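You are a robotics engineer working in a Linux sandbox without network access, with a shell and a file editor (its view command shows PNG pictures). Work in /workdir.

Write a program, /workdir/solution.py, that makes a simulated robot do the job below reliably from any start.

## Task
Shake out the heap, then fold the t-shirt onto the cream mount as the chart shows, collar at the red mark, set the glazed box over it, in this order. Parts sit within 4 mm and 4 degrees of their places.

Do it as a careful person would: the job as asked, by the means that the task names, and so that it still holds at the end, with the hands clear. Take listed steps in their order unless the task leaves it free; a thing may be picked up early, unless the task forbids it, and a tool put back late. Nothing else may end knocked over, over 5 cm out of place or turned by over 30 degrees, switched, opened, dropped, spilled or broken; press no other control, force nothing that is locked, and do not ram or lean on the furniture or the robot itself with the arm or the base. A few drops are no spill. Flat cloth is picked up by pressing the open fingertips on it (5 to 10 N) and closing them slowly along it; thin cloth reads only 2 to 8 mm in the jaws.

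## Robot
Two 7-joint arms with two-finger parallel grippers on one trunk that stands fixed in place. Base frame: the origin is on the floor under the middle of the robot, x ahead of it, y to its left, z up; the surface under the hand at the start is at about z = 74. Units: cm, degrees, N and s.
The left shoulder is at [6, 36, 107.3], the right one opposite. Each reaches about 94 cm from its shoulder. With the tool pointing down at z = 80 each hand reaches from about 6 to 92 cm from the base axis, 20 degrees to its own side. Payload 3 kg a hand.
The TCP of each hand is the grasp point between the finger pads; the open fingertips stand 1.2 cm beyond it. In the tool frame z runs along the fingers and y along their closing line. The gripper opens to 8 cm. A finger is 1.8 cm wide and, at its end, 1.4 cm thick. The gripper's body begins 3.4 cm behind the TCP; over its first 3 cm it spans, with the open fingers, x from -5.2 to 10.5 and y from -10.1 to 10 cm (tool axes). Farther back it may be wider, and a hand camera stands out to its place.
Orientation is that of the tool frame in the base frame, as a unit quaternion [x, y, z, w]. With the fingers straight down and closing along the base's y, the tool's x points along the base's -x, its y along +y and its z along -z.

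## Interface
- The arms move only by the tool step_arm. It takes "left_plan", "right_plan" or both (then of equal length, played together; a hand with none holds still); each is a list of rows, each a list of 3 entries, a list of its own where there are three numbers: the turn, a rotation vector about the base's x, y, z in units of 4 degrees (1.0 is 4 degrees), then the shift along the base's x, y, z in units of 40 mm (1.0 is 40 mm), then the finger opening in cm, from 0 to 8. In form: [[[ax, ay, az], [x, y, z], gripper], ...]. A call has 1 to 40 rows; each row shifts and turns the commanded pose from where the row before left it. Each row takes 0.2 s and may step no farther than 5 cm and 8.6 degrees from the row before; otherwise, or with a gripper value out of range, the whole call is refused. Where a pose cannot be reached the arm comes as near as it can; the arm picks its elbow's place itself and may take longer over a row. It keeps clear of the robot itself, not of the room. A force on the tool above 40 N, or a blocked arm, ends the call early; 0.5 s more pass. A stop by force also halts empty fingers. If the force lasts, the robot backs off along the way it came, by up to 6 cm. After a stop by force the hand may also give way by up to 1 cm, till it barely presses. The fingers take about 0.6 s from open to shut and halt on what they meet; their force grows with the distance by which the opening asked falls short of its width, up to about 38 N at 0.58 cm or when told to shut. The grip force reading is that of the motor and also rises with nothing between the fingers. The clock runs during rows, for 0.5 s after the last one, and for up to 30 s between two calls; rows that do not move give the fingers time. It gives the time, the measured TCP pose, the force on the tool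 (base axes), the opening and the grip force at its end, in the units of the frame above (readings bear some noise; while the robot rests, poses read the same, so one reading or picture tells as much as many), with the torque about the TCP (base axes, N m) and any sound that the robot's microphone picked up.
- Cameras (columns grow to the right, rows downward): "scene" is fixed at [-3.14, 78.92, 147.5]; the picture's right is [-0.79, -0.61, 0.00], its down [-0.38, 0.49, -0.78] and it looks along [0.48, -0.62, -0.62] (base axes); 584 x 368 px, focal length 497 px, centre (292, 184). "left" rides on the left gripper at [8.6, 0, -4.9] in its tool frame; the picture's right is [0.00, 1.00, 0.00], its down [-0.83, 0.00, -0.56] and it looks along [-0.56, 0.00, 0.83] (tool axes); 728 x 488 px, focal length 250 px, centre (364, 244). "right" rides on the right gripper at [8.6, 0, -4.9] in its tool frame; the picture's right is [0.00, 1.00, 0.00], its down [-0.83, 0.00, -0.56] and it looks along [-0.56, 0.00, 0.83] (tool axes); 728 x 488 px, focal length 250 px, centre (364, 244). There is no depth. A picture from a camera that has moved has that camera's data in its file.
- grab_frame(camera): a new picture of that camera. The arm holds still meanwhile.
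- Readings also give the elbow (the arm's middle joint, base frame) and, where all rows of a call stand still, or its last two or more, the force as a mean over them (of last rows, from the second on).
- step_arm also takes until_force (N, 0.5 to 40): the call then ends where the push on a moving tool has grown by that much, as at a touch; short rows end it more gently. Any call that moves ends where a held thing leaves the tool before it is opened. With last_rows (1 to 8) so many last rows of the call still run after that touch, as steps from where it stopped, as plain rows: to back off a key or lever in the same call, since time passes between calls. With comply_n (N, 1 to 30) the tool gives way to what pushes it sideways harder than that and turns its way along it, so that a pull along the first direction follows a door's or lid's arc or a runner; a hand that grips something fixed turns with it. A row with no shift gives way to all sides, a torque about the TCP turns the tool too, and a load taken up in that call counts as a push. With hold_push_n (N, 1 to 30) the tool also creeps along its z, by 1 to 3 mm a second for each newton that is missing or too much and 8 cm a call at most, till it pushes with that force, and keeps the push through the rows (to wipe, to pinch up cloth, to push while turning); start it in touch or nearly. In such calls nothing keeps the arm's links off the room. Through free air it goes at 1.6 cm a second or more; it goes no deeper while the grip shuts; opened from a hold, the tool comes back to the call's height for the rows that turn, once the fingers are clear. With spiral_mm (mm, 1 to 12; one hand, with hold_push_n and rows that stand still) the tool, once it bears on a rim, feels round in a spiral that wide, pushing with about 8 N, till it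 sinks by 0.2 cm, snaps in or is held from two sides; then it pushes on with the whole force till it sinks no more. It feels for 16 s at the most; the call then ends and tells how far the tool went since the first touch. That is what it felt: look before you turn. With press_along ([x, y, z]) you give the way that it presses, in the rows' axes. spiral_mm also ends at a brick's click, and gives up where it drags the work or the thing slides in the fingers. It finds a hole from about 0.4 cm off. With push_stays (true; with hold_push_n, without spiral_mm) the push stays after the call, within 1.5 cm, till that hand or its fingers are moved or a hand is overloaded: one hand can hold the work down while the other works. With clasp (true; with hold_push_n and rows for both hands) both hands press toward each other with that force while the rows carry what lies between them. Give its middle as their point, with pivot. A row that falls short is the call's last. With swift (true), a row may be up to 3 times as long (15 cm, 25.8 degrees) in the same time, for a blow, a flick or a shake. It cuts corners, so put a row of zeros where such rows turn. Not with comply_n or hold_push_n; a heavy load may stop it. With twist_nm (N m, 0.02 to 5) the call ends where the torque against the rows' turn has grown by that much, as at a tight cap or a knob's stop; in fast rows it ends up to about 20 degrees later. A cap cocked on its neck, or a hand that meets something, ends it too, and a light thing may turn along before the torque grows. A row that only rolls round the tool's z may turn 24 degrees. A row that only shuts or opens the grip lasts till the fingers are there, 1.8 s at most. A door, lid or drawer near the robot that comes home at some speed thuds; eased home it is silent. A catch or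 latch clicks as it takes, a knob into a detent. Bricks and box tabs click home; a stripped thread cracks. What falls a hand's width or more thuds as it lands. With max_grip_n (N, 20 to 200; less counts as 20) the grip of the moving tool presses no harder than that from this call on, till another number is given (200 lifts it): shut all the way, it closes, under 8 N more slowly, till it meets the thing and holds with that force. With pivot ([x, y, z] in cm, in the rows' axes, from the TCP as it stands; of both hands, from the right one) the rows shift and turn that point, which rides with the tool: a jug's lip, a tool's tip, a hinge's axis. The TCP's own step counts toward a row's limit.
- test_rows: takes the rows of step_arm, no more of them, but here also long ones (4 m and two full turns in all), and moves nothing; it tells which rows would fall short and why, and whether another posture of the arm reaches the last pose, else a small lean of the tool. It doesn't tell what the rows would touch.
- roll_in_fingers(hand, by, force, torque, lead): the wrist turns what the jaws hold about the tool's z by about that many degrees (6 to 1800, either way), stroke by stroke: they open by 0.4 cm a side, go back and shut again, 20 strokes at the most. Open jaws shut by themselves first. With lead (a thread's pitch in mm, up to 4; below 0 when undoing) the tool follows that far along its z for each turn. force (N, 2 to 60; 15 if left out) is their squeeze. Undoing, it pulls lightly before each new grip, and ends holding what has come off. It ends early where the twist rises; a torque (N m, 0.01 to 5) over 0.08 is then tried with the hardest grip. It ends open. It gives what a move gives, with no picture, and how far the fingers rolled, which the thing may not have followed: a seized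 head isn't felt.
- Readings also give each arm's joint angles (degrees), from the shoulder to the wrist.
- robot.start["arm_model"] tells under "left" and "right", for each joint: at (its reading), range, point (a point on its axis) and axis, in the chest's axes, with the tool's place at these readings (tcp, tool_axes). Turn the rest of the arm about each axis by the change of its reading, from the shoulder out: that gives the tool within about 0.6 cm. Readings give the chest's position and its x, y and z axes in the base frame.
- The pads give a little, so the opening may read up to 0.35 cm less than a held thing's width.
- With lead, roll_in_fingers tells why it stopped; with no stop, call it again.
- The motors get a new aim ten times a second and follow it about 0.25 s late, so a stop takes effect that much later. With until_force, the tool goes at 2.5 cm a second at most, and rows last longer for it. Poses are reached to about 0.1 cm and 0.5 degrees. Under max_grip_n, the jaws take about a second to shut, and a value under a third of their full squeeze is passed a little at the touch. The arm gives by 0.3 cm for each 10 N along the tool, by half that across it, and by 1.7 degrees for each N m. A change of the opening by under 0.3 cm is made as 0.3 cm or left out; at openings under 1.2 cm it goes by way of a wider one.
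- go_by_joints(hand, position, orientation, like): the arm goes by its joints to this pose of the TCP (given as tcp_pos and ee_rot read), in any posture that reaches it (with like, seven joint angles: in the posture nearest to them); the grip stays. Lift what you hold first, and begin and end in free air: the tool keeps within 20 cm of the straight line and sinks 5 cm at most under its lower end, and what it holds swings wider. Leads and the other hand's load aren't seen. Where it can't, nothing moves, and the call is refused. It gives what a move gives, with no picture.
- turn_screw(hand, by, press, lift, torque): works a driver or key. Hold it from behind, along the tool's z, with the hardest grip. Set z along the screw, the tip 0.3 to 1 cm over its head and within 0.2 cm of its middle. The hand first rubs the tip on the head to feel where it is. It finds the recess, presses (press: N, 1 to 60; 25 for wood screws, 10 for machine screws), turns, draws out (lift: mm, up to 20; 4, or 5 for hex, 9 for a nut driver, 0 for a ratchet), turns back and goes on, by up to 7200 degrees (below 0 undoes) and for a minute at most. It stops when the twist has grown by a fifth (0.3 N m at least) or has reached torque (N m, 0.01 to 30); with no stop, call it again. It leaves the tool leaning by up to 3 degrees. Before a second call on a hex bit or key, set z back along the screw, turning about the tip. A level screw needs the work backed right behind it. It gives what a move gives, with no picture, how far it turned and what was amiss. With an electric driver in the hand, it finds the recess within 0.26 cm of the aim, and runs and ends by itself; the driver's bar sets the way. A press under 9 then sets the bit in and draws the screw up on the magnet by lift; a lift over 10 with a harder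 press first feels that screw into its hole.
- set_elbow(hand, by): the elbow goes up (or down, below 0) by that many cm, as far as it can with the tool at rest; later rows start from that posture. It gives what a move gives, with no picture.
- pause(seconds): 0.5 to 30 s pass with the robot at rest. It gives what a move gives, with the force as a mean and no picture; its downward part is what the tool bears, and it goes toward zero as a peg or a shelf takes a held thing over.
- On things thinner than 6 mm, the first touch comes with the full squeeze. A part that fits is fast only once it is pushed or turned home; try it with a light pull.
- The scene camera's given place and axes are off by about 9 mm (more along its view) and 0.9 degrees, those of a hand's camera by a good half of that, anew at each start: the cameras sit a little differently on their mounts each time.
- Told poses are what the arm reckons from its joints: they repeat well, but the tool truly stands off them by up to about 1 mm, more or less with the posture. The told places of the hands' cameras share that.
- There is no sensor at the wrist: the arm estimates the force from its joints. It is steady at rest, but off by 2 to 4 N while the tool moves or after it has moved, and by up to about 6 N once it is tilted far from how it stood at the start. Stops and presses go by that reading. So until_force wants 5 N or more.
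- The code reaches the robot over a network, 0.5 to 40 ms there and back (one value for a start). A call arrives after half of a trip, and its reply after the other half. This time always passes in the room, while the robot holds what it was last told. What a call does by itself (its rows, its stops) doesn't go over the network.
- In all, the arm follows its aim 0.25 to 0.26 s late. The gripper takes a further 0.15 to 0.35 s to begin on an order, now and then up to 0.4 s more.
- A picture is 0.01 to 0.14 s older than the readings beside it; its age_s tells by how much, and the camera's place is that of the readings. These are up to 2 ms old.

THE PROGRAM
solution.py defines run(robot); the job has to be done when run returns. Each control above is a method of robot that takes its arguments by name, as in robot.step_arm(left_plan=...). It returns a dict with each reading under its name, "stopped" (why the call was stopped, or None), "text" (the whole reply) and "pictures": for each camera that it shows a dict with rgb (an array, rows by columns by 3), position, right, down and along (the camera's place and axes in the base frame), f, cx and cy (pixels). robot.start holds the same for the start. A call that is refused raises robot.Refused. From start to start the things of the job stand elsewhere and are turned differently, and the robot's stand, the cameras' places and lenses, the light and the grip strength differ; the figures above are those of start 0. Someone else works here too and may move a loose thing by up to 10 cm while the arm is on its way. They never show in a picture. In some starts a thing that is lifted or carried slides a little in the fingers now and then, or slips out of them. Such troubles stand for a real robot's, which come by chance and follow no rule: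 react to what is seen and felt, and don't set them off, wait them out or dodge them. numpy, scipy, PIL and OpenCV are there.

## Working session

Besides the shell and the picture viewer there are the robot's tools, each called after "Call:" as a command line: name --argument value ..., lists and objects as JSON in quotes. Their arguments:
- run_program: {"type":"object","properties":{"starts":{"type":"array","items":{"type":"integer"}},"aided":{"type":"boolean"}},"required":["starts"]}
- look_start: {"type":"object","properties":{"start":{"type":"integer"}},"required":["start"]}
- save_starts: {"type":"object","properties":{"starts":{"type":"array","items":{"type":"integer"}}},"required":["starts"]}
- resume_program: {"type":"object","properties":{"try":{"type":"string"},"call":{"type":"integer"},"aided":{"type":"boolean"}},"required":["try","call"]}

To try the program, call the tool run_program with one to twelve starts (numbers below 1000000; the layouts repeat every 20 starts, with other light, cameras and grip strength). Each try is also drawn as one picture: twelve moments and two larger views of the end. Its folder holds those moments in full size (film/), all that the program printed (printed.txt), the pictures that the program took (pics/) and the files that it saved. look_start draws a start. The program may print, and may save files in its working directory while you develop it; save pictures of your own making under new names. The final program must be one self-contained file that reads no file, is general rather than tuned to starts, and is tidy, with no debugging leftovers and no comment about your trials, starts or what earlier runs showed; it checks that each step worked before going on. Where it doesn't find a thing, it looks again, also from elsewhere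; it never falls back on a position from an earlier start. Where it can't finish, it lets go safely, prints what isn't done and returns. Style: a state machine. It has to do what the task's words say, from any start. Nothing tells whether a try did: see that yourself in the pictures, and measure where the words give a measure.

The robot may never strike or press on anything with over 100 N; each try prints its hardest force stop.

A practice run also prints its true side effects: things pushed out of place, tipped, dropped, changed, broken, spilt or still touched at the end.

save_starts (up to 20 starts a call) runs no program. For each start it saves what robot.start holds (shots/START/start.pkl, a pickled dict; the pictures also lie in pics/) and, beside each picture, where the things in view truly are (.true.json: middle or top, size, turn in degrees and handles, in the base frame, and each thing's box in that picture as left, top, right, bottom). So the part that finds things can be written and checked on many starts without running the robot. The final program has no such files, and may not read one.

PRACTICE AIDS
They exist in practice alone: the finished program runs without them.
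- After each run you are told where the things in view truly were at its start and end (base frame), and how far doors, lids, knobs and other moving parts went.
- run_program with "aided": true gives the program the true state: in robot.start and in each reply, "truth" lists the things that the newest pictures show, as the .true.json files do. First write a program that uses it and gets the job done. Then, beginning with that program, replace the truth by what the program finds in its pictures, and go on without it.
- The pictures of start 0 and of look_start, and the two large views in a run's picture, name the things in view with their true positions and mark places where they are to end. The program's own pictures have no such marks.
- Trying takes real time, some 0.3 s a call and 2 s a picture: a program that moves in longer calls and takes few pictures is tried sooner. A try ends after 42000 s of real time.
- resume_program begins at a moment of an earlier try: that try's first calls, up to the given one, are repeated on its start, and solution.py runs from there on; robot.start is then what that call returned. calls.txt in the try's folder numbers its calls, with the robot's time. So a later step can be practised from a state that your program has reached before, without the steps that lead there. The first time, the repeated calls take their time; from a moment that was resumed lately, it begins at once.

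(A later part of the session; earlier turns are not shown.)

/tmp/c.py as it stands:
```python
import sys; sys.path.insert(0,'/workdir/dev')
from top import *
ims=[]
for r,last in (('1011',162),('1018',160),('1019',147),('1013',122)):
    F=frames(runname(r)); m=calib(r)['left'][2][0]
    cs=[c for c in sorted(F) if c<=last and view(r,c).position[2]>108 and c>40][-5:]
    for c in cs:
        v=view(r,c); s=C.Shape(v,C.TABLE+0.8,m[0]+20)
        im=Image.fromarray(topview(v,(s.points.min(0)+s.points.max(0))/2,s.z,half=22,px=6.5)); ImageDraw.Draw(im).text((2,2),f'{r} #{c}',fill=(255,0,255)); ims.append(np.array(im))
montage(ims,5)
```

```bash
cd /workdir; sed -n 240,449p src/f_shirt.py; cat src/c_cloth.py
```

```text
        self.let_go(HANDS)
        return self.sort_out

    def side_bites(self, side):
        """Ways to take one side of the flat shirt: one hand at the sleeve's tip, the other at the hem's corner."""
        shape, frame = self.shape, self.frame
        outward, own = frame.yaw + 90 * side, "right" if side > 0 else "left"

        def spot(v, depth):
            return frame.world((v, shape.extent(frame, 1, v - 1, v + 1)[side > 0] - side * depth))

        tip = shape.corner(outward, frame.world((24, side * 18)), 9)[0]
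        sleeve = spot(np.clip(frame.local(tip)[0], 22.5, 26), 2.8)
        for hand in (own, OTHER[own]):
            ease = easing_pitch(hand, sleeve + 1.8 * heading(outward))
            for sleeve_lean, hem_lean in product((ease, ease / 2), (17, 10)) if ease > 6 else product([ease], (10, 17, 3)):
                yield {hand: Bite(sleeve, outward, 0, sleeve_lean, 3.6),
                       OTHER[hand]: self.drawn_in(Bite(spot(2.0, 2.3), outward, 0, hem_lean, 3.6))}

    def turn_side(self, side, aside):
        """Queues the way of the pinched side: up till the shirt hangs, and down toward the other side."""
        arms, hangs, ends, high = self.arms, {}, {}, TABLE + 24.5 - 1.5 * (self.failed["turn_over"] % 4)
        hem = self.front + 32 - max(0.0, self.overreach(pose((self.front + 30, self.middle), TABLE + 2, 0, 10)))
        for hand, start in arms.pose.items():
            v, u = self.frame.local(start) * [1, side] - [0, 1.8]
            hangs[hand] = pose((hem - v, self.middle - side * aside), high + u, 0, np.interp(hem - v, [30, 36, 45], [12, 0, 8]))
            end = np.array([hem - v, self.middle + side * (22 - aside + u)])
            ends[hand] = pose(end, TABLE + 2.1, 0, max(min(start[4], 10), easing_pitch(hand, end + (0, 2.5 * side))))
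        return arms.shift(HANDS, step=3.5, z=5).line(hangs, step=5.5).still(HANDS).line(ends, step=4)

    def turn_over(self):
        """The shirt lies face up: lifts it by its left side and lays it down toward the right."""
        wipe = (0, -2.5)
        self.pinch(self.choose(self.side_bites(-1), lambda: self.turn_side(-1, 18) and self.leave(HANDS, wipe)), self.shape)
        self.turn_side(-1, 18).play()
        self.let_go(HANDS, wipe)
        return self.sort_out

    # ---- folding

    def arcs(self, crease, inward, landing, lean=0.0):
        """The way that carries the pinched cloth over a crease to its mirror image, ending at the landing height."""
        starts, way = self.arms.pose, []
        radii = {hand: (crease - start[:2]) @ inward for hand, start in starts.items()}
        rows = max(8, math.ceil(1.1 * max(radii.values())))
        for share in np.arange(1, rows + 1) / rows:
            cos, sin = heading(180 * share)
            way.append({hand: starts[hand] + [*(radius * max(2 * share, 1 - cos) * inward),
                                              0.8 * radius * sin + (landing - starts[hand][2]) * min(1, 3 * share),
                                              0, 0, SIDE[hand] * lean * max(0.0, 2 * share - 1)]
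                        for hand, radius in radii.items()})
        return way

    def fold_sides(self):
        """Folds one side in with its sleeve, the better spread one first."""
        self.shape = shape = self.see_shirt()
        self.frame, self.short, misfit = frame, _, _ = fit_shirt(shape, self.folds, self.front)
        reach = dict(zip((-1, 1), np.abs(shape.extent(frame, 1, 0, SHIRT_LENGTH))))
        if max(misfit) > 2.2 or abs(self.short) > 3 + 2 * self.nudges or any(reach[side] > half + 2.2 for side, half in self.folds.items()):
            return self.sort_out
        if len(self.folds) == 2:
            return self.slide_strip if self.overhang() > 0.3 and self.nudges < 3 else self.fold_top
        side = -next(iter(self.folds)) if self.folds else max(reach, key=reach.get)
        outward, half = heading(frame.yaw + 90 * side), FOLDED_SIZE[1] / 2 - 0.4
        slack = 0.2 * np.clip(SLEEVE_REACH - reach[side], 0, 3)  # a tucked sleeve gives way before the body follows
        if self.folds:  # takes the shirt back to the middle of the work place
            pull = np.clip((self.middle - frame.world((17, 0))[1]) * outward[1] - 1, 0, 6)
        else:  # draws a tucked sleeve out from under the other side
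            pull = 6.0 * (reach[-side] < 17)

        def fold():
            self.arms.shift(HANDS, step=1.5, x=pull * outward[0], y=pull * outward[1], z=0.1 * pull)
            crease = frame.world((0, side * (half - slack + SHUT_DRAG + 0.93 * pull)))
            return self.arms.follow(self.arcs(crease, -outward, TABLE + 2.1 + 0.3 * len(self.folds)))

        self.pinch(self.choose(self.side_bites(side), lambda: fold() and self.leave(HANDS, -3 * outward)), shape)
        self.folds[side] = half
        fold().play()
        self.let_go(HANDS, -3 * outward)
        return self.fold_sides

    def top_bites(self, lean):
        """A bite at each upper corner of the strip, where all its layers end together."""
        shape, frame, depth = self.shape, self.frame, 4.0
        low, high = shape.extent(frame, 1, 27 - self.short, 30 - self.short)
        for hand in HANDS:
            across = (low + high) / 2 - SIDE[hand] * max(6.1, (high - low) / 2 - 1)
            v = shape.extent(frame, 0, across - 0.4, across + 0.4)[1] - depth
            yield hand, Bite(frame.world((v, across)), frame.yaw, -90 * SIDE[hand], -lean, depth + 1.2, layers=4, tilt=5)

    def overhang(self):
        """By how much the outer fingers would stand beyond the table's edge, where they can't lift the cloth."""
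        return self.front + 0.9 - min(bite.spot[0] - bite.opening for _, bite in self.top_bites(0))

    def slide_strip(self):
        """Slides the strip away from the table's edge."""
        spot, yaw = self.frame.world((14, 0)), self.frame.yaw - 180
        self.nudges += 1
        self.press_slide("left" if spot[1] > self.middle else "right", pose(spot, TABLE + 2.1, yaw),
                         spot + (self.overhang() + 0.1) * heading(yaw), yaw)
        return self.fold_sides

    def way_to_hem(self, frame, landings):
        """The shift across that brings the hands' landing over the strip's lower end; each camera sees the edge on its side."""
        left, right = (Shape(self.view(hand), TABLE + 0.5, self.far + 2).extent(frame, 1, 2, 5)[hand == "right"] for hand in HANDS)
        off = (left + right) / 2 - frame.local((landings["left"] + landings["right"]) / 2)[1]
        return frame.axes[1] * (CARRY_SHEAR + (off if abs(right - left - FOLDED_SIZE[1]) < 2.5 and abs(off) < 3 else 0.0))

    def fold_top(self):
        """Turns the upper half over onto the lower one, with a look at that on the way, as it shifts.

        To stay clear of the chart, the strip is first drawn back, the hands lean as they land, and
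        they wipe only as far as there is room.
        """
        arms, frame, landing, lean = self.arms, self.frame, TABLE + 3.3, 18
        inward = -heading(frame.yaw)
        crease = frame.world((SHIRT_LENGTH - self.short - FOLDED_SIZE[0] + 2.1, 0))
        starts = {hand: bite.pose() for hand, bite in self.top_bites(2)}
        beyond = self.overreach(*(p + [*(2 * ((crease - p[:2]) @ inward) * inward), landing + 1 - p[2], 0, 0, lean * SIDE[hand]]
                                  for hand, p in starts.items()))
        room = min(p[0] for p in starts.values()) - NEAREST_X - self.failed["fold_top"] % 4
        length = np.clip(room - beyond, 0, 5.5)
        wipe, back = (*(length * inward), 1.0), -inward * max(1.5, beyond + length)

        def fold():
            arms.shift(HANDS, step=1.3, x=back[0], y=back[1], z=0.4)
            return self.arcs(crease + back, inward, landing, lean)

        options = (dict(self.top_bites(apart)) for apart in (2, 5, 8, 12))
        self.pinch(self.choose(options, lambda: arms.follow(fold()) and self.leave(HANDS, wipe)), self.shape)
        way = fold()
        arms.follow(way[:-4]).still(HANDS).play()
        aside = self.way_to_hem(replace(frame, centre=frame.centre + back), way[-1])
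        arms.follow({hand: moved(p, *aside) for hand, p in poses.items()} for poses in way[-5:]).play()
        self.let_go(HANDS, wipe, opening=2)
        self.strokes = self.nudges = 0
        return self.smooth_collar

    def smooth_collar(self):
        """Strokes the collar down, as the pinch may have left it curled back, till it measures flat."""
        packet, _ = fit_packet(self.see_shirt(1.5), 0)
        hand = "left" if packet.centre[1] > self.middle + 6 else "right"
        if self.strokes:
            views = [self.look(hand, camera_over(packet.centre - (back, 0), TABLE + 26), **self.rest(OTHER[hand])) for back in (9, 1)]
            most, highest = np.percentile(collar_heights(views, packet), [75, 90])
            if highest < 3.8 or self.strokes >= 3:
                return self.carry_shirt if most < 3.6 else self.sort_out
        start, end = (pose(packet.world((packet.size[0] / 2 + v, 0)), TABLE + height - 0.2 * self.strokes, packet.yaw, -13)
                      for v, height in ((-9, 4.1), (3, 3.6)))
        self.strokes += 1
        self.travel({hand: moved(start, z=3), **self.rest(OTHER[hand])}, gap=7).line({hand: start}, step=1.5)
        self.arms.line({hand: moved(end, x=-max(0.0, self.overreach(end)))}, step=1.5).shift([hand], step=2, z=4).play()
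        return self.smooth_collar

    def see_mount(self):
        last = self.mount
        self.mount, view = self.find("left", lambda view: find_mount(view, last), last.centre, 31, "mount", **self.rest("right"))
        return view

    def floor_at(self, spot):
        return MOUNT_TOP if self.mount.holds(spot, margin=4) else TABLE

    def carry_shirt(self):
        """Draws the folded shirt by its side along the table and up onto the mount; lifted, it would fall open."""
        arms, shape = self.arms, self.see_shirt(1.5)
        packet, neat = fit_packet(shape, 0)
        if not neat:
            return self.sort_out
        self.see_mount()
        along = -0.4 - self.failed["carry_shirt"] % 4
        held = np.array([along, shape.extent(packet, 1, along - 1, along + 1)[1] - 4])
        spot, goal = packet.world(held), self.mount.world(held + [0.9, 0.8])
        bite = Bite(spot, packet.yaw + 90, 0, opening=5, layers=7, tilt=11, floor=self.floor_at(spot))
        if not self.has_room({"left": bite}) and self.nudges < 3:  # first slides it away from the chart, and square
            self.nudges += 1
            self.press_slide("left", pose(packet.world((-2.5, 0)), TABLE + 2.4, packet.yaw), packet.centre - (7, 0), 0)
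            return self.carry_shirt
        self.pinch(self.choose([{"left": bite}]), shape)
        arms.shift(["left"], step=0.3, z=0.5).play()
        if arms.read("left", "finger_gap") < 0.55:
            self.let_go_aside()
            raise Trouble("not all layers of the folded shirt are between the fingers")
        for before, height, step in ((40, 3.6, 2.0), (24, 4.4, 2.5), (12, 5.1, 1.5), (-0.3, 4.7, 1.5), (0, 3.8, 0.7)):
            if before <= 0 or goal[1] - before > spot[1] + 6:
                arms.line({"left": pose(goal - (0, before), TABLE + height, self.mount.yaw)}, step=step)
        self.shirt_y, self.nudges = (spot[1] + goal[1]) / 2, 0
        arms.play()
        self.shirt_y = self.mount.centre[1]
        self.check_hold(["left"])
        self.let_go_aside()
        return self.centre_shirt

    def centre_shirt(self):
        """Checks the folded shirt on the mount, and slides it till it lies square in the middle."""
        self.shape = shape = Shape(self.see_mount(), MOUNT_TOP + 1.5, self.mount.centre[0] + 15)
        if not shape.whole or shape.centre[1] < self.mount.centre[1] - 6:
            return self.carry_shirt
        packet, neat = fit_packet(shape, self.mount.yaw)
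        neat = neat and (shape.ledge(packet) < 1.5 or self.visits["fold_top"] > 3)
        # the folded end holds more of the cloth than the collar's, and the upper half more than the lower
        goal = self.mount.world([0.6, -0.25 * packet.local(shape.star_centre)[1]] - packet.local(shape.centre))
        off, askew = norm(packet.centre - goal), abs(packet.yaw - self.mount.yaw)
        if neat and off < 0.25 + 0.08 * self.nudges and askew < 2.5 + 0.4 * self.nudges:
            return self.fetch_box
        if self.nudges >= (8 if neat else 2) or askew > 20:
            return self.sort_out
        self.nudges += 1
        start = pose(packet.world((-2.5, 0)), MOUNT_TOP + 2.4, packet.yaw)
        self.press_slide("left", start, goal - 2.5 * self.mount.axes[0], self.mount.yaw)
        return self.centre_shirt


# ---------------------------------------------------------------- the shirt in pictures

SHIRT_HALF_WIDTH = 12.3
SLEEVE_REACH = 20.3
SHIRT_LENGTH = 34.1
SHIRT_TOP = ((0, 33.1), (4.2, SHIRT_LENGTH), (SHIRT_HALF_WIDTH, 30.1))  # neck, collar and shoulder: across from the middle, up from the hem
FOLDED_SIZE = (18.0, 15.0)
STAR_PLACE = (-2.2, 0.0)  # from the middle of the folded shirt, toward the collar and across


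def cloth_masks(view, z):
    """The shirt, the star on its front and the bare wood, on the fine grid, and the cells that the picture covers."""
    colours, inside = view.sample(at(FINE.points, z))
    red, green, blue = np.moveaxis(np.log(colours), -1, 0)
    yellow = 2 * green - red - blue
    wood = inside & (red - blue > 0.3) & (yellow < 0.33)
    cloth = inside & (yellow > np.median(yellow[wood]) + 0.22) & (red - blue > 0.7)
    cloth = cv2.morphologyEx(cloth.astype(np.uint8), cv2.MORPH_OPEN, np.ones((3, 3), np.uint8))
    beside = cv2.morphologyEx(cloth, cv2.MORPH_CLOSE, np.ones((31, 31), np.uint8)) > 0
    star = inside & beside & (blue - red > 0.28) & (colours[..., BLUE] > 45)
    return cv2.morphologyEx(cloth | star, cv2.MORPH_CLOSE, np.ones((3, 3), np.uint8)) > 0, star, wood, inside


class Shape:
    """The shirt as it is seen from above, in front of a given x."""

    def __init__(self, view, z, far):
        cloth, star, _, inside = cloth_masks(view, z)
        self.z, self.mask = z, binary_fill_holes(largest(cloth & (FINE.points[..., 0] < far)))
        self.area, self.star = (self.mask.sum() * FINE.cell ** 2, (star & self.mask).sum() * FINE.cell ** 2)
        self.whole = self.area > 60 and inside[binary_dilation(self.mask, iterations=3)].all()
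        self.points = FINE.points[self.mask]
        if self.area > 0:
            self.centre, self.outline = self.points.mean(axis=0), FINE.outline(self.mask)
            self.star_centre = FINE.points[largest(star & self.mask)].mean(axis=0) if self.star else self.centre

    def corner(self, direction, near=None, radius=4.0):
        """The outline's farthest point in a direction, and the way in which the cloth points there."""
        points = self.outline if near is None else self.outline[norm(self.outline - near) < radius]
        if not len(points):
            raise Trouble("a corner of the shirt is not where it was laid")
        reach = points @ heading(direction)
        tip = points[reach.argmax()]
        tip = points[(reach > reach.max() - 0.25) & (norm(points - tip) < 2)].mean(axis=0)
        return tip, angle_of(tip - self.points[norm(self.points - tip) < 5].mean(axis=0))

    def matches(self, view, point):
        """Whether a close view shows the cloth round a point as this shape has it."""
        cloth, _, wood, _ = cloth_masks(view, self.z)
        near = (cloth | wood) & (norm(FINE.points - point) < 5)
        return (cloth != self.mask)[near].sum() <= 0.2 * near.sum()

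    def strayed(self, mount, view):
        """How far the shirt's edges lie from this shape's in a view of the mount, also where glass pales it and gleams hide parts."""
        red, green, blue = np.moveaxis(np.log(view.sample(at(FINE.points, self.z))[0]), -1, 0)
        yellow, on = 2 * green - red - blue, mount.holds(FINE.points)
        cloth = on & (yellow >= (np.median(yellow[self.mask]) + np.median(yellow[on & ~self.mask])) / 2)
        then, now = (np.percentile(mount.local(points), [2, 98], axis=0) for points in (self.points, FINE.points[cloth]))
        return np.abs(now - then).max()

    def hem(self):
        """The corners and the outward direction of a near edge that is straight, as long as the hem and has square sides."""
        ring = self.outline
        bends = cv2.approxPolyDP(ring.astype(np.float32), 0.45, True)[:, 0]
        bends = [int(norm(ring - bend).argmin()) for bend in bends]
        best_error, best = 1.0, None
        for first, last in permutations(bends, 2):
            a, b = ring[first], ring[last]
            width = norm(b - a)
            if abs(width - 2 * SHIRT_HALF_WIDTH) > 3.2:
                continue
            frame = Rect((a + b) / 2, angle_of(b - a), (width, 0), TABLE)
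            local = frame.local(np.roll(ring, -first, axis=0))
            inward = np.sign(frame.local(self.centre)[1])
            if abs(wrap(frame.yaw + 90 * inward)) > 50:
                continue
            edge, rest = np.split(local * [1, inward], [(last - first) % len(ring)])
            sides = [part[:np.argmax(norm(part - part[0]) > 5.5) + 1] for part in (rest, rest[::-1])]
            slants = [angle_of((side[-1] - side[len(side) // 4]) * [sign, 1]) - 90 for side, sign in zip(sides, (1, -1))]
            error = max(np.abs(edge[:, 1]).max() / 1.6, np.abs(slants).max() / 30, abs(sum(slants)) / 42)
            error += abs(width - 2 * SHIRT_HALF_WIDTH) / 12
            if error < best_error:
                best_error, best = error, (a, b, frame.yaw - 90 * inward)
        if not best:
            return None
        a, b, outward = best
        diagonals = [outward + wrap(angle_of(p - q) - outward) / 2 for p, q in ((a, b), (b, a))]
        return [self.corner(d, p)[0] for p, d in zip((a, b), diagonals)], outward

    def distance(self, points):
        """How far points lie outside the outline; below zero inside."""
        if not hasattr(self, "field"):
            self.field = FINE.cell * (distance_transform_edt(~self.mask) - distance_transform_edt(self.mask))
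        return map_coordinates(self.field, ((points - FINE.origin) / FINE.cell).T, order=1, mode="nearest")

    def extent(self, frame, axis, low, high):
        """The least and the greatest place of the cloth along one of the frame's axes, within a band of the other."""
        local = frame.local(self.points)
        band = local[(local[:, 1 - axis] >= low) & (local[:, 1 - axis] <= high), axis]
        return (band.min(), band.max()) if len(band) else (np.nan, np.nan)

    def ledge(self, packet):
        """By how much the lower half of a folded shirt shows beside the upper one: as a step in a side, or as added width."""
        sides = np.array([self.extent(packet, 1, v - 0.2, v + 0.2) for v in np.arange(-6, 7.1, 0.5)])
        return max(np.nanmax(np.abs(sides[3:] - sides[:-3])) - 0.2, np.nanmax(sides) - np.nanmin(sides) - FOLDED_SIZE[1])


def fit_shirt(shape, folds, front):
    """Fits the outline of a shirt whose collar is toward the robot, without its sleeves; folds are side: distance.

    Returns its frame (origin at the middle of the hem, first axis toward the collar), by how much
    it falls short in length, and the misfit of the top, of the sides and of the hem.
    """
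    halves = {side: folds.get(side, SHIRT_HALF_WIDTH) for side in (1, -1)}
    across = np.arange(1.0 - min(halves[-1], 11), min(halves[1], 11) - 0.9, 0.5)
    top = np.column_stack([np.interp(np.abs(across), *zip(*SHIRT_TOP)), across])
    hem = np.column_stack([np.zeros_like(across), across])
    sides = np.array([(v, side * half) for side, half in halves.items() for v in np.arange(4, 28 if side in folds else 15, 0.5)])
    weights = np.where(np.abs(sides[:, 1]) < SHIRT_HALF_WIDTH, 0.4, 1.0)

    def parts(p):
        frame = Rect(p[:2], p[2], (0, 0), TABLE)
        points = frame.world(top - [p[3], 0])
        points[:, 0] = np.maximum(points[:, 0], front - 1)  # what hangs over the table's edge looks shorter
        on_top = shape.distance(points)
        on_top = np.where(points[:, 0] > front - 1, on_top, np.maximum(on_top, 0))
        return on_top, shape.distance(frame.world(sides)), shape.distance(frame.world(hem))

    def errors(p):
        on_top, on_sides, on_hem = parts(p)
        return np.concatenate([0.6 * on_top, weights * on_sides, 0.6 * on_hem, [0.1 * p[3]]])

    p = [*(shape.centre + [17, (halves[1] - halves[-1]) * 0.65]), 180.0, 0.0]
    for scale in (2.0, 0.5):
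        p = least_squares(errors, p, loss="soft_l1", f_scale=scale, x_scale=[1, 1, 4, 1]).x
    return Rect(p[:2], p[2], (0, 0), TABLE), p[3], [np.percentile(np.abs(part), 85) for part in parts(p)]


def fit_packet(shape, yaw):
    """The rectangle that a folded shirt fills, and whether it is neat: of the chart's size, square and with its star in place."""
    rect = Rect(shape.centre, yaw, (0, 0), shape.z)
    for _ in range(3):
        half = np.ptp(rect.local(shape.points), axis=0) / 2
        along, across = np.linspace(-0.7, 0.6, 14) * half[0], np.linspace(-0.7, 0.7, 14) * half[1]
        sides = np.array([shape.extent(rect, 1, v - 0.3, v + 0.3) for v in along])
        ends = np.array([shape.extent(rect, 0, u - 0.3, u + 0.3) for u in across])
        low = np.array([np.nanmedian(ends[:, 0]), np.nanmedian(sides[:, 0])])
        high = np.array([np.nanpercentile(ends[:, 1], 75), np.nanmedian(sides[:, 1])])
        slope = theilslopes(np.nan_to_num(sides.mean(axis=1)), along)[0]
        rect = Rect(rect.world((low + high) / 2), rect.yaw + math.degrees(slope), tuple(high - low), shape.z)
    outline = rect.local(shape.outline)
    sized = np.abs(np.subtract([rect.size, np.ptp(outline, axis=0)], FOLDED_SIZE)).max() < 2.3
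    square = (np.abs(outline) - np.array(rect.size) / 2).max() < 1.3 and shape.area > 0.9 * np.prod(rect.size)
    return rect, sized and square and shape.star > 5 and norm(rect.local(shape.star_centre) - STAR_PLACE) < 2


def collar_heights(views, packet):
    """The heights over the table round the collar of a folded shirt: those at which the grain of two views matches best."""
    along, across = np.mgrid[-6.5:0:0.12, -6:6:0.12]
    points = packet.world(np.dstack([along + packet.size[0] / 2, across]))
    heights, scores = np.arange(0, 6, 0.2), []
    for height in heights:
        a, b = (np.log(view.sample(at(points, TABLE + height))[0][..., :2].sum(axis=-1)) for view in views)
        a, b = a - gaussian_filter(a, 3), b - gaussian_filter(b, 3)
        scores.append(gaussian_filter(a * b, 5) / np.sqrt(gaussian_filter(a * a, 5) * gaussian_filter(b * b, 5) + 1e-12))
    return heights[np.argmax(scores, axis=0)][(along > -5) & (along < -1.5) & (np.abs(across) < 5.5)]
```

```bash
cd /workdir; ls; ls -d runs/032* tries/032* 2>/dev/null | head -20; cat dev/exp_m.py; sed -n 1,80p dev/mflat.py
```

```text
dev
pics
runs
shots
solution.py
src
src_v15
src_v18
src_v20
src_v22
src_v24
src_v25
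src_v26
src_v27
src_v28
src_v29
start0
runs/032_start1072
runs/032_start1073
runs/032_start1074
runs/032_start1075
runs/032_start1076
runs/032_start1077
runs/032_start1078
runs/032_start1079
runs/032_start1080
runs/032_start1081
runs/032_start1082
runs/032_start1083


class Dev(Job):
    def sort_out(self):
        if not hasattr(self, "folds"):
            self.tail, self.shirt_y, self.pinches, self.folds, self.nudges = 0, self.middle, 1, {1: 7.5, -1: 7.5}, 3
            return self.fold_sides
        return super().sort_out()

    def smooth_collar(self):
        return self.carry_shirt

    def centre_shirt(self):
        self.shape = Shape(self.see_mount(), MOUNT_TOP + 1.5, self.mount.centre[0] + 15)
        print("centre")
        return self.fetch_box


_fp = fit_packet
fit_packet = lambda *a: (replace(_fp(*a)[0], yaw=0.0), True)


def run(robot):
    Dev(robot).work()
"""mflat.py START ANGLE FACE : the mock from a flat shirt"""
import sys; sys.path.insert(0,'/workdir/dev')
from mock import *
import os
def flat(angle, face):
    def f(uv, m):
        if os.environ.get('STRIP'):
            u=uv[:,0]; z=74.1+0.5*(abs(u)>7.5); uv=np.c_[np.where(abs(u)>7.5,np.sign(u)*(15-abs(u)),u),uv[:,1]]
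        p = np.c_[uv[:,1]-16.5, uv[:,0]*face] @ np.array([[math.cos(angle), math.sin(angle)], [-math.sin(angle), math.cos(angle)]])
        return np.c_[p + [m[0]-3.5, m[1]-33 if os.environ['FLAT']=='1' else max(0,m[1]-65)], np.full(len(uv), 74.1)]
    return f
os.environ.setdefault('FLAT','1')
for a in sys.argv[1:]:
    s,ang,face=a.split(','); play(int(s), flat(math.radians(float(ang)), int(face)))
```

```bash
cd /workdir; cat src/*.py | diff - solution.py && echo same; for s in 1072 1073 1074 1075 1076 1077 1078 1079 1080 1081 1082 1083; do echo "== $s: $(wc -l < runs/032_start$s/calls.txt) calls; $(tail -1 runs/032_start$s/calls.txt | cut -c1-100)"; cat runs/032_start$s/printed.txt; done; ls runs/032_start1077; cat dev/c.py
```

```text
same
== 1072: 255 calls; 255 599.2 s grab_frame
fetch_box: the box is no longer where it was seen
Done: the folded shirt lies on the mount, under the box.
== 1073: 190 calls; 190 383.6 s grab_frame
Done: the folded shirt lies on the mount, under the box.
== 1074: 326 calls; 326 760.3 s grab_frame
Done: the folded shirt lies on the mount, under the box.
== 1075: 205 calls; 205 437.7 s grab_frame
Done: the folded shirt lies on the mount, under the box.
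== 1076: 245 calls; 245 489.5 s grab_frame
lay_by_hem: stopped in row 14 (left hand): the arm was blocked (arm near the robot's body); the commanded pose is now the measured one
set_box: stopped in row 8 (left hand): the held thing left the tool; the commanded pose is now the measured one
set_box: stopped in row 8 (left hand): the held thing left the tool; the commanded pose is now the measured one
Done: the folded shirt lies on the mount, under the box.
== 1077: 521 calls; 521 1275.7 s grab_frame
Done: the folded shirt lies on the mount, under the box.
== 1078: 267 calls; 267 585.7 s grab_frame
Done: the folded shirt lies on the mount, under the box.
== 1079: 660 calls; 660 1718.2 s grab_frame
park_box: the box is no longer where it was seen
Done: the folded shirt lies on the mount, under the box.
== 1080: 211 calls; 211 448.1 s grab_frame
Done: the folded shirt lies on the mount, under the box.
== 1081: 235 calls; 235 518.1 s grab_frame
park_box: the box is no longer where it was seen
Done: the folded shirt lies on the mount, under the box.
== 1082: 189 calls; 189 385.1 s grab_frame
Done: the folded shirt lies on the mount, under the box.
== 1083: 221 calls; 221 466.3 s grab_frame
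Done: the folded shirt lies on the mount, under the box.
cal.pkl
calls.txt
film
film.png
pics
printed.txt
solution.py
"""c.py cols scale run:call,call ... -> pics/t.png (pictures by call number)"""
import sys; sys.path.insert(0,'/workdir/dev')
from off import *
from PIL import ImageDraw
cols, sc = int(sys.argv[1]), float(sys.argv[2]); ims=[]
for a in sys.argv[3:]:
    r, ps = a.split(':'); r=os.path.basename(sorted(glob.glob(f'/workdir/runs/*{r}'))[-1]); F=frames(r); cs=[]
    for p in ps.split(','):
        lo,_,hi=p.partition('-'); cs+=[c for c in F if int(lo)<=c<=int(hi or lo)]
    for c in cs:
        im=Image.open(F[c]+'.png').convert('RGB')
        if 'scene' not in F[c]: im=im.rotate(180)
        w,h=int(728*sc),int(488*sc); k=min(w/im.width,h/im.height); im=im.resize((int(im.width*k),int(im.height*k)),Image.LANCZOS)
        ImageDraw.Draw(im).text((3,3),f'{r[-3:]} #{c} {F[c].split("_")[-1]}',fill=(255,0,255)); ims.append(np.array(im))
montage(ims,cols)
```

```bash
cd /workdir; cat src/b_see.py src/d_move.py
```

```text
# ---------------------------------------------------------------- pictures

RED, GREEN, BLUE = range(3)
WOOD_TINT = np.array([1.25, 1.05, 0.76])


class View:
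    """A hand camera's picture. Fix is the camera's offset and turn from where it is told to be; gains undo its colour cast."""

    def __init__(self, picture, fix, gains=1.0):
        self.picture = picture
        self.rgb = (cv2.GaussianBlur(picture["rgb"].astype(np.float32), (0, 0), 0.8) + 4.0) * np.float32(gains)
        self.f, self.middle = picture["f"], np.array([picture["cx"], picture["cy"]]) - 0.5
        self.correct(fix)

    def correct(self, fix):
        told = np.array([self.picture[k] for k in ("right", "down", "along")]).T
        self.position = self.picture["position"] + told @ fix[:3]
        self.axes = told @ Rot.from_rotvec(fix[3:], degrees=True).as_matrix()

    def project(self, points):
        local = (points - self.position) @ self.axes
        return self.f * local[..., :2] / np.maximum(local[..., 2:], 1e-3) + self.middle

    def ground(self, pixels, rect):
        """Where the rays of these pixels meet the rectangle's plane, in its own axes."""
        rays, normal = at((pixels - self.middle) / self.f, 1.0) @ self.axes.T, at(-(rect.slope @ rect.axes), 1.0)
        return rect.local(self.position + rays * ((at(rect.centre, rect.z) - self.position) @ normal / (rays @ normal))[:, None])

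    def sample(self, points):
        """Colours seen at a 2-d array of points, and whether each is in the picture."""
        pixels = self.project(points).astype(np.float32)
        inside = ((pixels > 1) & (pixels < np.array(self.rgb.shape[1::-1]) - 2)).all(axis=-1)
        return cv2.remap(self.rgb, pixels, None, cv2.INTER_LINEAR, borderMode=cv2.BORDER_REPLICATE), inside


class Grid:
    """A map of the table seen from above: rows run along x, columns along y."""

    def __init__(self, cell):
        self.cell, self.origin = cell, np.array([5.0, -45.0])
        self.points = self.world(np.moveaxis(np.indices((int(95 / cell), int(155 / cell))), 0, -1))

    def world(self, cells):
        return self.origin + self.cell * np.asarray(cells, float)

    def outline(self, mask):
        contour = max(cv2.findContours(mask.astype(np.uint8), cv2.RETR_EXTERNAL, cv2.CHAIN_APPROX_NONE)[0], key=len)
        return self.world(contour[:, 0, ::-1])


COARSE, FINE = Grid(0.5), Grid(0.2)


def search_rect(view, size, z, channel, bands):
    """The level rectangle at which one colour best matches bands of (from, to, weight), measured outward from its edge."""
    colours, inside = view.sample(at(COARSE.points, z))
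    shade = np.log(colours[..., channel])
    shade = np.where(inside, shade, np.median(shade[inside])).astype(np.float32)
    reach = int((norm(np.array(size)) / 2 + 4) / COARSE.cell)
    offsets = (np.moveaxis(np.indices((2 * reach + 1,) * 2), 0, -1) - reach) * COARSE.cell
    best_score, best = -np.inf, None
    for yaw in range(-90, 90, 4):
        rect = Rect(np.zeros(2), yaw, size, z)
        outward = np.abs(rect.local(offsets)) - np.array(size) / 2
        halves = []
        for axis in (0, 1):
            masks = [(outward[..., axis] >= a) & (outward[..., axis] < b) & (outward[..., 1 - axis] < 0) for a, b, _ in bands]
            kernel = sum(weight * mask / mask.sum() for mask, (_, _, weight) in zip(masks, bands))
            halves.append(cv2.filter2D(shade, -1, kernel.astype(np.float32)))
        score = np.minimum(*halves) + 0.3 * np.maximum(*halves)
        cell = np.unravel_index(score.argmax(), score.shape)
        if score[cell] > best_score:
            best_score, best = score[cell], replace(rect, centre=COARSE.world(cell))
    return best


def edge_points(view, rect, reach, count=24):
    """Where bright turns dark across the rectangle's border: pixels, with the outward normal of their side."""
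    spots, normals = rect.border(count)
    steps = np.arange(-reach - 0.25, reach + 0.25, 0.03)
    colours, inside = view.sample(rect.place(spots[:, None] + steps[:, None] * normals[:, None]))
    blue = colours[..., BLUE]
    fall = blue[:, :-12] - blue[:, 12:]
    peak, rows = fall.argmax(axis=1), np.arange(len(spots))
    near = np.abs(np.arange(fall.shape[1]) - peak[:, None]) < 12
    weights = np.maximum(fall - 0.6 * fall[rows, peak][:, None], 1e-6) * near
    offsets = (weights * steps[6:-6]).sum(axis=1) / weights.sum(axis=1)
    good = inside.all(axis=1) & (fall[rows, peak] > 0.1 * blue[rows, peak])
    return view.project(rect.place(spots + offsets[:, None] * normals))[good], normals[good]


def edge_errors(view, rect, pixels, normals):
    return (view.ground(pixels, rect) * normals).sum(axis=1) - np.abs(normals) @ np.array(rect.size) / 2


def fit_rect(view, rect, sides=3):
    """The rectangle moved onto its edges in the picture; None where fewer of its sides show."""
    for reach in (1.2, 0.6, 0.4):
        pixels, normals = edge_points(view, rect, reach)
        if len(pixels) < 14:
            return None

        def errors(p):
            return np.append(edge_errors(view, replace(rect, centre=p[:2], yaw=p[2]), pixels, normals) - p[3], p[3])

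        fit = least_squares(errors, [*rect.centre, rect.yaw, 0.0], loss="cauchy", f_scale=0.12)
        rect = replace(rect, centre=fit.x[:2], yaw=fit.x[2])
    close = normals[np.abs(fit.fun[:-1]) < 0.2]
    shown = np.array([(close @ n > 0.5).sum() >= 8 for n in ([1, 0], [0, 1], [-1, 0], [0, -1])])
    return rect if shown.sum() >= sides and shown[::2].any() and shown[1::2].any() and abs(fit.x[3]) < 0.7 else None


def find_mount(view, last=None):
    """The mount, at or near its last place: it has a dark frame, and is paler than the table where the shirt leaves it bare."""
    rect = (last and fit_rect(view, last, sides=4)
            or fit_rect(view, search_rect(view, MOUNT_SIZE, MOUNT_TOP, GREEN, [(-2, 0, 0.5), (0, 1.5, -1), (2.2, 3.5, 0.5)])))
    if not rect or last and norm(rect.centre - last.centre) > 14:
        return None
    spots, normals = rect.border(24)
    colours, inside = view.sample(rect.place([spots - 0.5 * normals, spots + 3 * normals]))
    pale = inside.all(axis=0) & (colours[0, :, BLUE] > 1.25 * colours[1, :, BLUE])
    return replace(rect, yaw=wrap(rect.yaw, 180)) if pale.mean() > 0.3 else None


def find_box(view, foot=TABLE, sides=3):
    bands = [(-2.6, -1.6, -0.5), (-1.2, 0, 1), (0.4, 1.5, -0.5)]
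    return fit_rect(view, search_rect(view, BOX_SIZE, foot + BOX_HEIGHT, BLUE, bands), sides)


def fit_camera(views, rect, finder, along):
    """The camera's fix, and the rectangle, that make several views of it agree; None if they don't.

    The search begins with the camera shifted along its view by the given distance.
    """
    p = np.array([0, 0, along, 0, 0, 0, *rect.centre, rect.yaw, 0.0])
    for view in views:
        view.correct(p[:6])

    def errors(p, scale):
        fitted, parts = replace(rect, centre=p[6:8], yaw=p[8]), []
        for view in views:
            view.correct(p[:6])
        for view, edge in edges:
            parts.append(edge_errors(view, fitted, *edge) - p[9] * (view.position[2] - rect.z) / 30)
        parts = np.concatenate(parts)
        return np.concatenate([np.sign(parts) * scale * np.sqrt(np.log1p((parts / scale) ** 2)), 0.1 * p[:6], p[9:]])

    for scales in ((1.0, 0.2), (0.2, 0.05)):
        found = [(view, fit_rect(view, rect, sides=4) or finder(view)) for view in views]
        edges = [(view, edge_points(view, replace(r, yaw=wrap(r.yaw, 180, rect.yaw)), 0.4)) for view, r in found if r]
        if len(edges) < 3:
            return None
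        for scale in scales:
            p = least_squares(errors, p, args=(scale,)).x
        misfit, rect = np.median(np.abs(errors(p, 1.0))), replace(rect, centre=p[6:8], yaw=p[8])
    return (p[:6], rect) if misfit < 0.06 and np.abs(p[:6]).max() < 3.2 else None


def fit_rim(views, box):
    """The share of the box's rim that several views agree on, and the rim with the height and slope that they give it."""
    def placed(p):
        return replace(box, centre=p[:2], yaw=p[2], z=p[3], slope=p[4:6])

    def errors(p):
        return np.concatenate([edge_errors(view, placed(p), *edge) - p[6] for view, edge in zip(views, edges)] + [p[6:]])

    p = np.array([*box.centre, box.yaw, box.z, *box.slope, 0.0])
    for reach, scale in ((2.2, 0.4), (1.2, 0.15), (0.7, 0.08)):
        edges = [edge_points(view, placed(p), reach) for view in views]
        p = least_squares(errors, p, loss="cauchy", f_scale=scale, x_scale=[1, 1, 4, 1, 0.1, 0.1, 1]).x
    return (np.abs(errors(p)) < 0.15).sum() / (96 * len(views)), placed(p)


def colour_gains(views, rect):
    """The gains that give the table round this rectangle the tint of wood."""
    outward = (np.abs(rect.local(COARSE.points)) - np.array(rect.size) / 2).max(axis=-1)
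    ring = (outward > 4) & (outward < 9)
    colours = np.vstack([colours[inside & ring] for colours, inside in (view.sample(at(COARSE.points, TABLE)) for view in views)])
    tints = colours / np.cbrt(colours.prod(axis=1, keepdims=True))
    tint = np.median(tints, axis=0)
    for _ in range(5):
        tint = np.median(tints[np.argsort(norm(tints - tint))[:len(tints) // 3]], axis=0)
    return WOOD_TINT / tint


def wood_mask(view):
    """The bare table top on the coarse grid; cloth lying on it counts too."""
    colours, inside = view.sample(at(COARSE.points, TABLE))
    warm = colours[..., RED] / colours[..., BLUE] > 0.86 * WOOD_TINT[RED] / WOOD_TINT[BLUE]
    mask = (inside & warm & (colours[..., GREEN] > 30)).astype(np.uint8)
    return cv2.morphologyEx(mask, cv2.MORPH_OPEN, np.ones((3, 3), np.uint8)) > 0


def largest(mask):
    count, labels, stats, _ = cv2.connectedComponentsWithStats(mask.astype(np.uint8), connectivity=4)
    return labels == 1 + stats[1:, cv2.CC_STAT_AREA].argmax() if count > 1 else mask


def table_edges(views):
    """The x of the table's front edge, the y of its right end and the x of its back edge."""
    top = largest(sum(wood_mask(view).astype(int) for view in views) >= 2)
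    xs, ys = COARSE.points[:, 0, 0], COARSE.points[0, :, 1]
    front = np.median(xs[top.argmax(axis=0)][top.sum(axis=0) > 20])
    right = np.median(ys[top.argmax(axis=1)][top.sum(axis=1) > 20])
    corner = (ys > right + 2) & (ys < right + 26)
    return front, right, np.percentile(xs[::-1][top[::-1].argmax(axis=0)][corner], 85)


def free_depth(view, front, y_low, y_high):
    """The x at which the first thing stands behind the free strip of table between two y."""
    xs, ys = COARSE.points[:, 0, 0], COARSE.points[0, :, 1]
    taken = ~wood_mask(view)[:, (ys > y_low) & (ys < y_high)]
    taken[xs < front + 28] = False
    return np.percentile(xs[taken.argmax(axis=0)], 20) - COARSE.cell / 2


# ---------------------------------------------------------------- motion

def pose(xy, z, yaw, pitch=0.0, roll=0.0):
    return np.array([xy[0], xy[1], z, yaw, pitch, roll], float)


def moved(start, x=0.0, y=0.0, z=0.0):
    return start + [x, y, z, 0, 0, 0]


def camera_over(xy, z, yaw=0.0, pitch=22.0):
    """The pose that puts a hand's camera at this place, with the fingers out of its view of what is below."""
    return pose(xy, z, yaw, pitch) - np.append(tool(yaw, pitch).apply([8.6, 0, -4.9]), [0, 0, 0])


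def wrist(hand, where):
    """Where the wrist is, from the shoulder, when the hand has this pose."""
    return where[:3] - tool(*where[3:]).apply([0, 0, 20.7]) - SHOULDER[hand]


def within_reach(hand, wish):
    """The pose, drawn in where the arm would be stretched, or put forward where it would be cramped."""
    out = wrist(hand, wish)
    if norm(out) < 36:
        return moved(wish, x=math.sqrt(36 ** 2 - norm(out[1:]) ** 2) - out[0])
    return moved(wish, *(out[:2] * min(0.0, math.sqrt(76 ** 2 - out[2] ** 2) / norm(out[:2]) - 1)))


def easing_pitch(hand, xy):
    """The pitch that takes the wrist far enough from the shoulder, for a hand that works at this place of the table."""
    out = xy[:2] - SHOULDER[hand][:2]
    return float(np.clip(2.8 * (math.sqrt(max(0.0, 34 ** 2 - out[1] ** 2)) - out[0]), 0, 20))


class Arms:
    """Queues rows for both hands and plays them. A pose is x, y, z, yaw, pitch and roll."""

    def __init__(self, robot):
        self.robot, self.reading = robot, robot.start
        self.sent_gap = {hand: min(8.0, self.read(hand, "finger_gap")) for hand in HANDS}
        self.forget()

    def read(self, hand, name):
        return self.reading[f"{hand}_{name}"]

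    def measured(self, hand):
        yaw, roll, pitch = (Rot.from_quat(self.read(hand, "ee_rot")) * tool().inv()).as_euler("ZXY", degrees=True)
        return np.array([*self.read(hand, "tcp_pos"), wrap(yaw, near=-60 * SIDE[hand]), pitch, roll])

    def elbow_out(self, hand):
        """How far the elbow stands outward of the upright plane through shoulder and wrist."""
        across = heading(angle_of(wrist(hand, self.measured(hand))) + 90 * SIDE[hand])
        return (self.read(hand, "elbow") - SHOULDER[hand])[:2] @ across

    def forget(self):
        """Drops the queued rows and goes on from where the hands are."""
        self.pose, self.gap = {hand: self.measured(hand) for hand in HANDS}, dict(self.sent_gap)
        self.rows, self.used = [(self.pose, self.gap)], set()

    def row(self, poses, gap=None):
        self.pose = {**self.pose, **poses}
        self.gap = {hand: float(gap) if gap is not None and hand in poses else self.gap[hand] for hand in HANDS}
        self.rows.append((self.pose, self.gap))
        self.used |= set(poses)
        return self

    def follow(self, way):
        for poses in way:
            self.row(poses)
        return self

    def line(self, poses, gap=None, step=7.0, turn=16.0):
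        starts = self.pose
        changes = {hand: poses[hand] - starts[hand] for hand in poses}
        rows = max(math.ceil(max(norm(c[:3]) / step, norm(c[3:]) / turn, 0.5)) for c in changes.values())
        for share in np.arange(1, rows + 1) / rows:
            self.row({hand: starts[hand] + share * changes[hand] for hand in poses}, gap)
        return self

    def shift(self, hands, gap=None, step=7.0, **by):
        return self.line({hand: moved(self.pose[hand], **by) for hand in hands}, gap, step)

    def still(self, hands, gap=None, rows=1):
        for _ in range(rows):
            self.row({hand: self.pose[hand] for hand in hands}, gap)
        return self

    def plans(self, rows):
        """The steps from each of these rows to the next, in the units of step_arm."""
        def step(old, new):
            turn = (tool(*new[3:]) * tool(*old[3:]).inv()).as_rotvec(degrees=True)
            return (turn / 4).tolist(), ((new[:3] - old[:3]) / 4).tolist()

        return {f"{hand}_plan": [[*step(old[hand], new[hand]), gap[hand]] for (old, _), (new, gap) in zip(rows, rows[1:])]
                for hand in self.used}

    def reachable(self):
        """Whether the queued rows could be run; they are dropped."""
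        picks = np.linspace(0, len(self.rows) - 1, min(len(self.rows), 41)).round().astype(int)
        plans = self.plans([self.rows[pick] for pick in picks])
        self.forget()
        return "fall short" not in self.robot.test_rows(**plans)["text"]

    def play(self, **options):
        """Runs the queued rows; raises Trouble where they are stopped or the hands don't arrive."""
        goals = {hand: self.pose[hand] for hand in self.used}
        self.send(**options)
        if self.missed(goals):
            self.line(goals, step=3.0, turn=6.0).send()
            if self.missed(goals):
                raise Trouble("a hand did not reach its place")

    def play_or_back_out(self, hand):
        """Runs the queued rows of a hand that holds the box; where they fail, takes it back the way it came."""
        way = [poses[hand] for poses, _ in self.rows]
        try:
            self.play()
        except Trouble:
            if self.read(hand, "finger_gap") > BOX_WALL / 2:
                for where in way[int(norm(way - self.pose[hand]).argmin())::-1]:
                    self.line({hand: where})
                self.send()
            raise

    def missed(self, goals):
        return any(norm((self.pose[h] - goal)[:3]) > 1.2 or norm((self.pose[h] - goal)[3:]) > 5 for h, goal in goals.items())

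    def send(self, **options):
        """Runs the queued rows; raises Trouble where they are stopped."""
        self.sent_gap = self.gap
        for plans in [self.plans(self.rows[first:first + 41]) for first in range(0, len(self.rows) - 1, 40)]:
            swift = any(norm(turn) > 2.14 or norm(shift) > 1.24 for plan in plans.values() for turn, shift, _ in plan)
            self.call(self.robot.step_arm, **plans, **options, **({"swift": True} if swift else {}))

    def take_posture(self, hand, like):
        """Brings the arm's joints near to these angles, with the hand where it is or close by."""
        start = moved(self.pose[hand], z=max(0.0, TABLE + 13 - self.pose[hand][2]))
        for offset in ((0, 0, 0), (0, 3 * SIDE[hand], 4), (-3, 0, 7)):
            where = moved(start, *offset)
            with suppress(Trouble):
                return self.call(self.robot.go_by_joints, hand=hand, position=where[:3].tolist(),
                                 orientation=tool(*where[3:]).as_quat().tolist(), like=like)

    def call(self, control, **arguments):
        try:
            self.reading = control(**arguments)
        except self.robot.Refused as refusal:
            raise Trouble(str(refusal)) from refusal
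        finally:
            self.forget()
        if self.reading["stopped"]:
            raise Trouble(self.reading["stopped"])


@dataclass
class Bite:
    """A pinch of cloth: one finger presses on the spot, and the other starts outward of it."""
    spot: np.ndarray
    outward: float
    yaw: float  # of the two ways round for the hand, the one nearer to this is taken
    lean: float = 0.0
    opening: float = 4.0
    layers: int = 2
    tilt: float = 1.4
    floor: float = TABLE

    def pose(self, lift=0.0):
        """The open hand just above the cloth, tilted so that the outer finger reaches the lowest layer."""
        yaw = wrap(self.outward - 90, 180, self.yaw)
        roll = -self.tilt * (heading(self.outward) @ heading(yaw + 90))
        xy = self.spot + self.opening / 2 * heading(self.outward)
        return pose(xy, self.floor + 1.7 + 0.15 * self.layers + lift, yaw, self.lean, roll)
```

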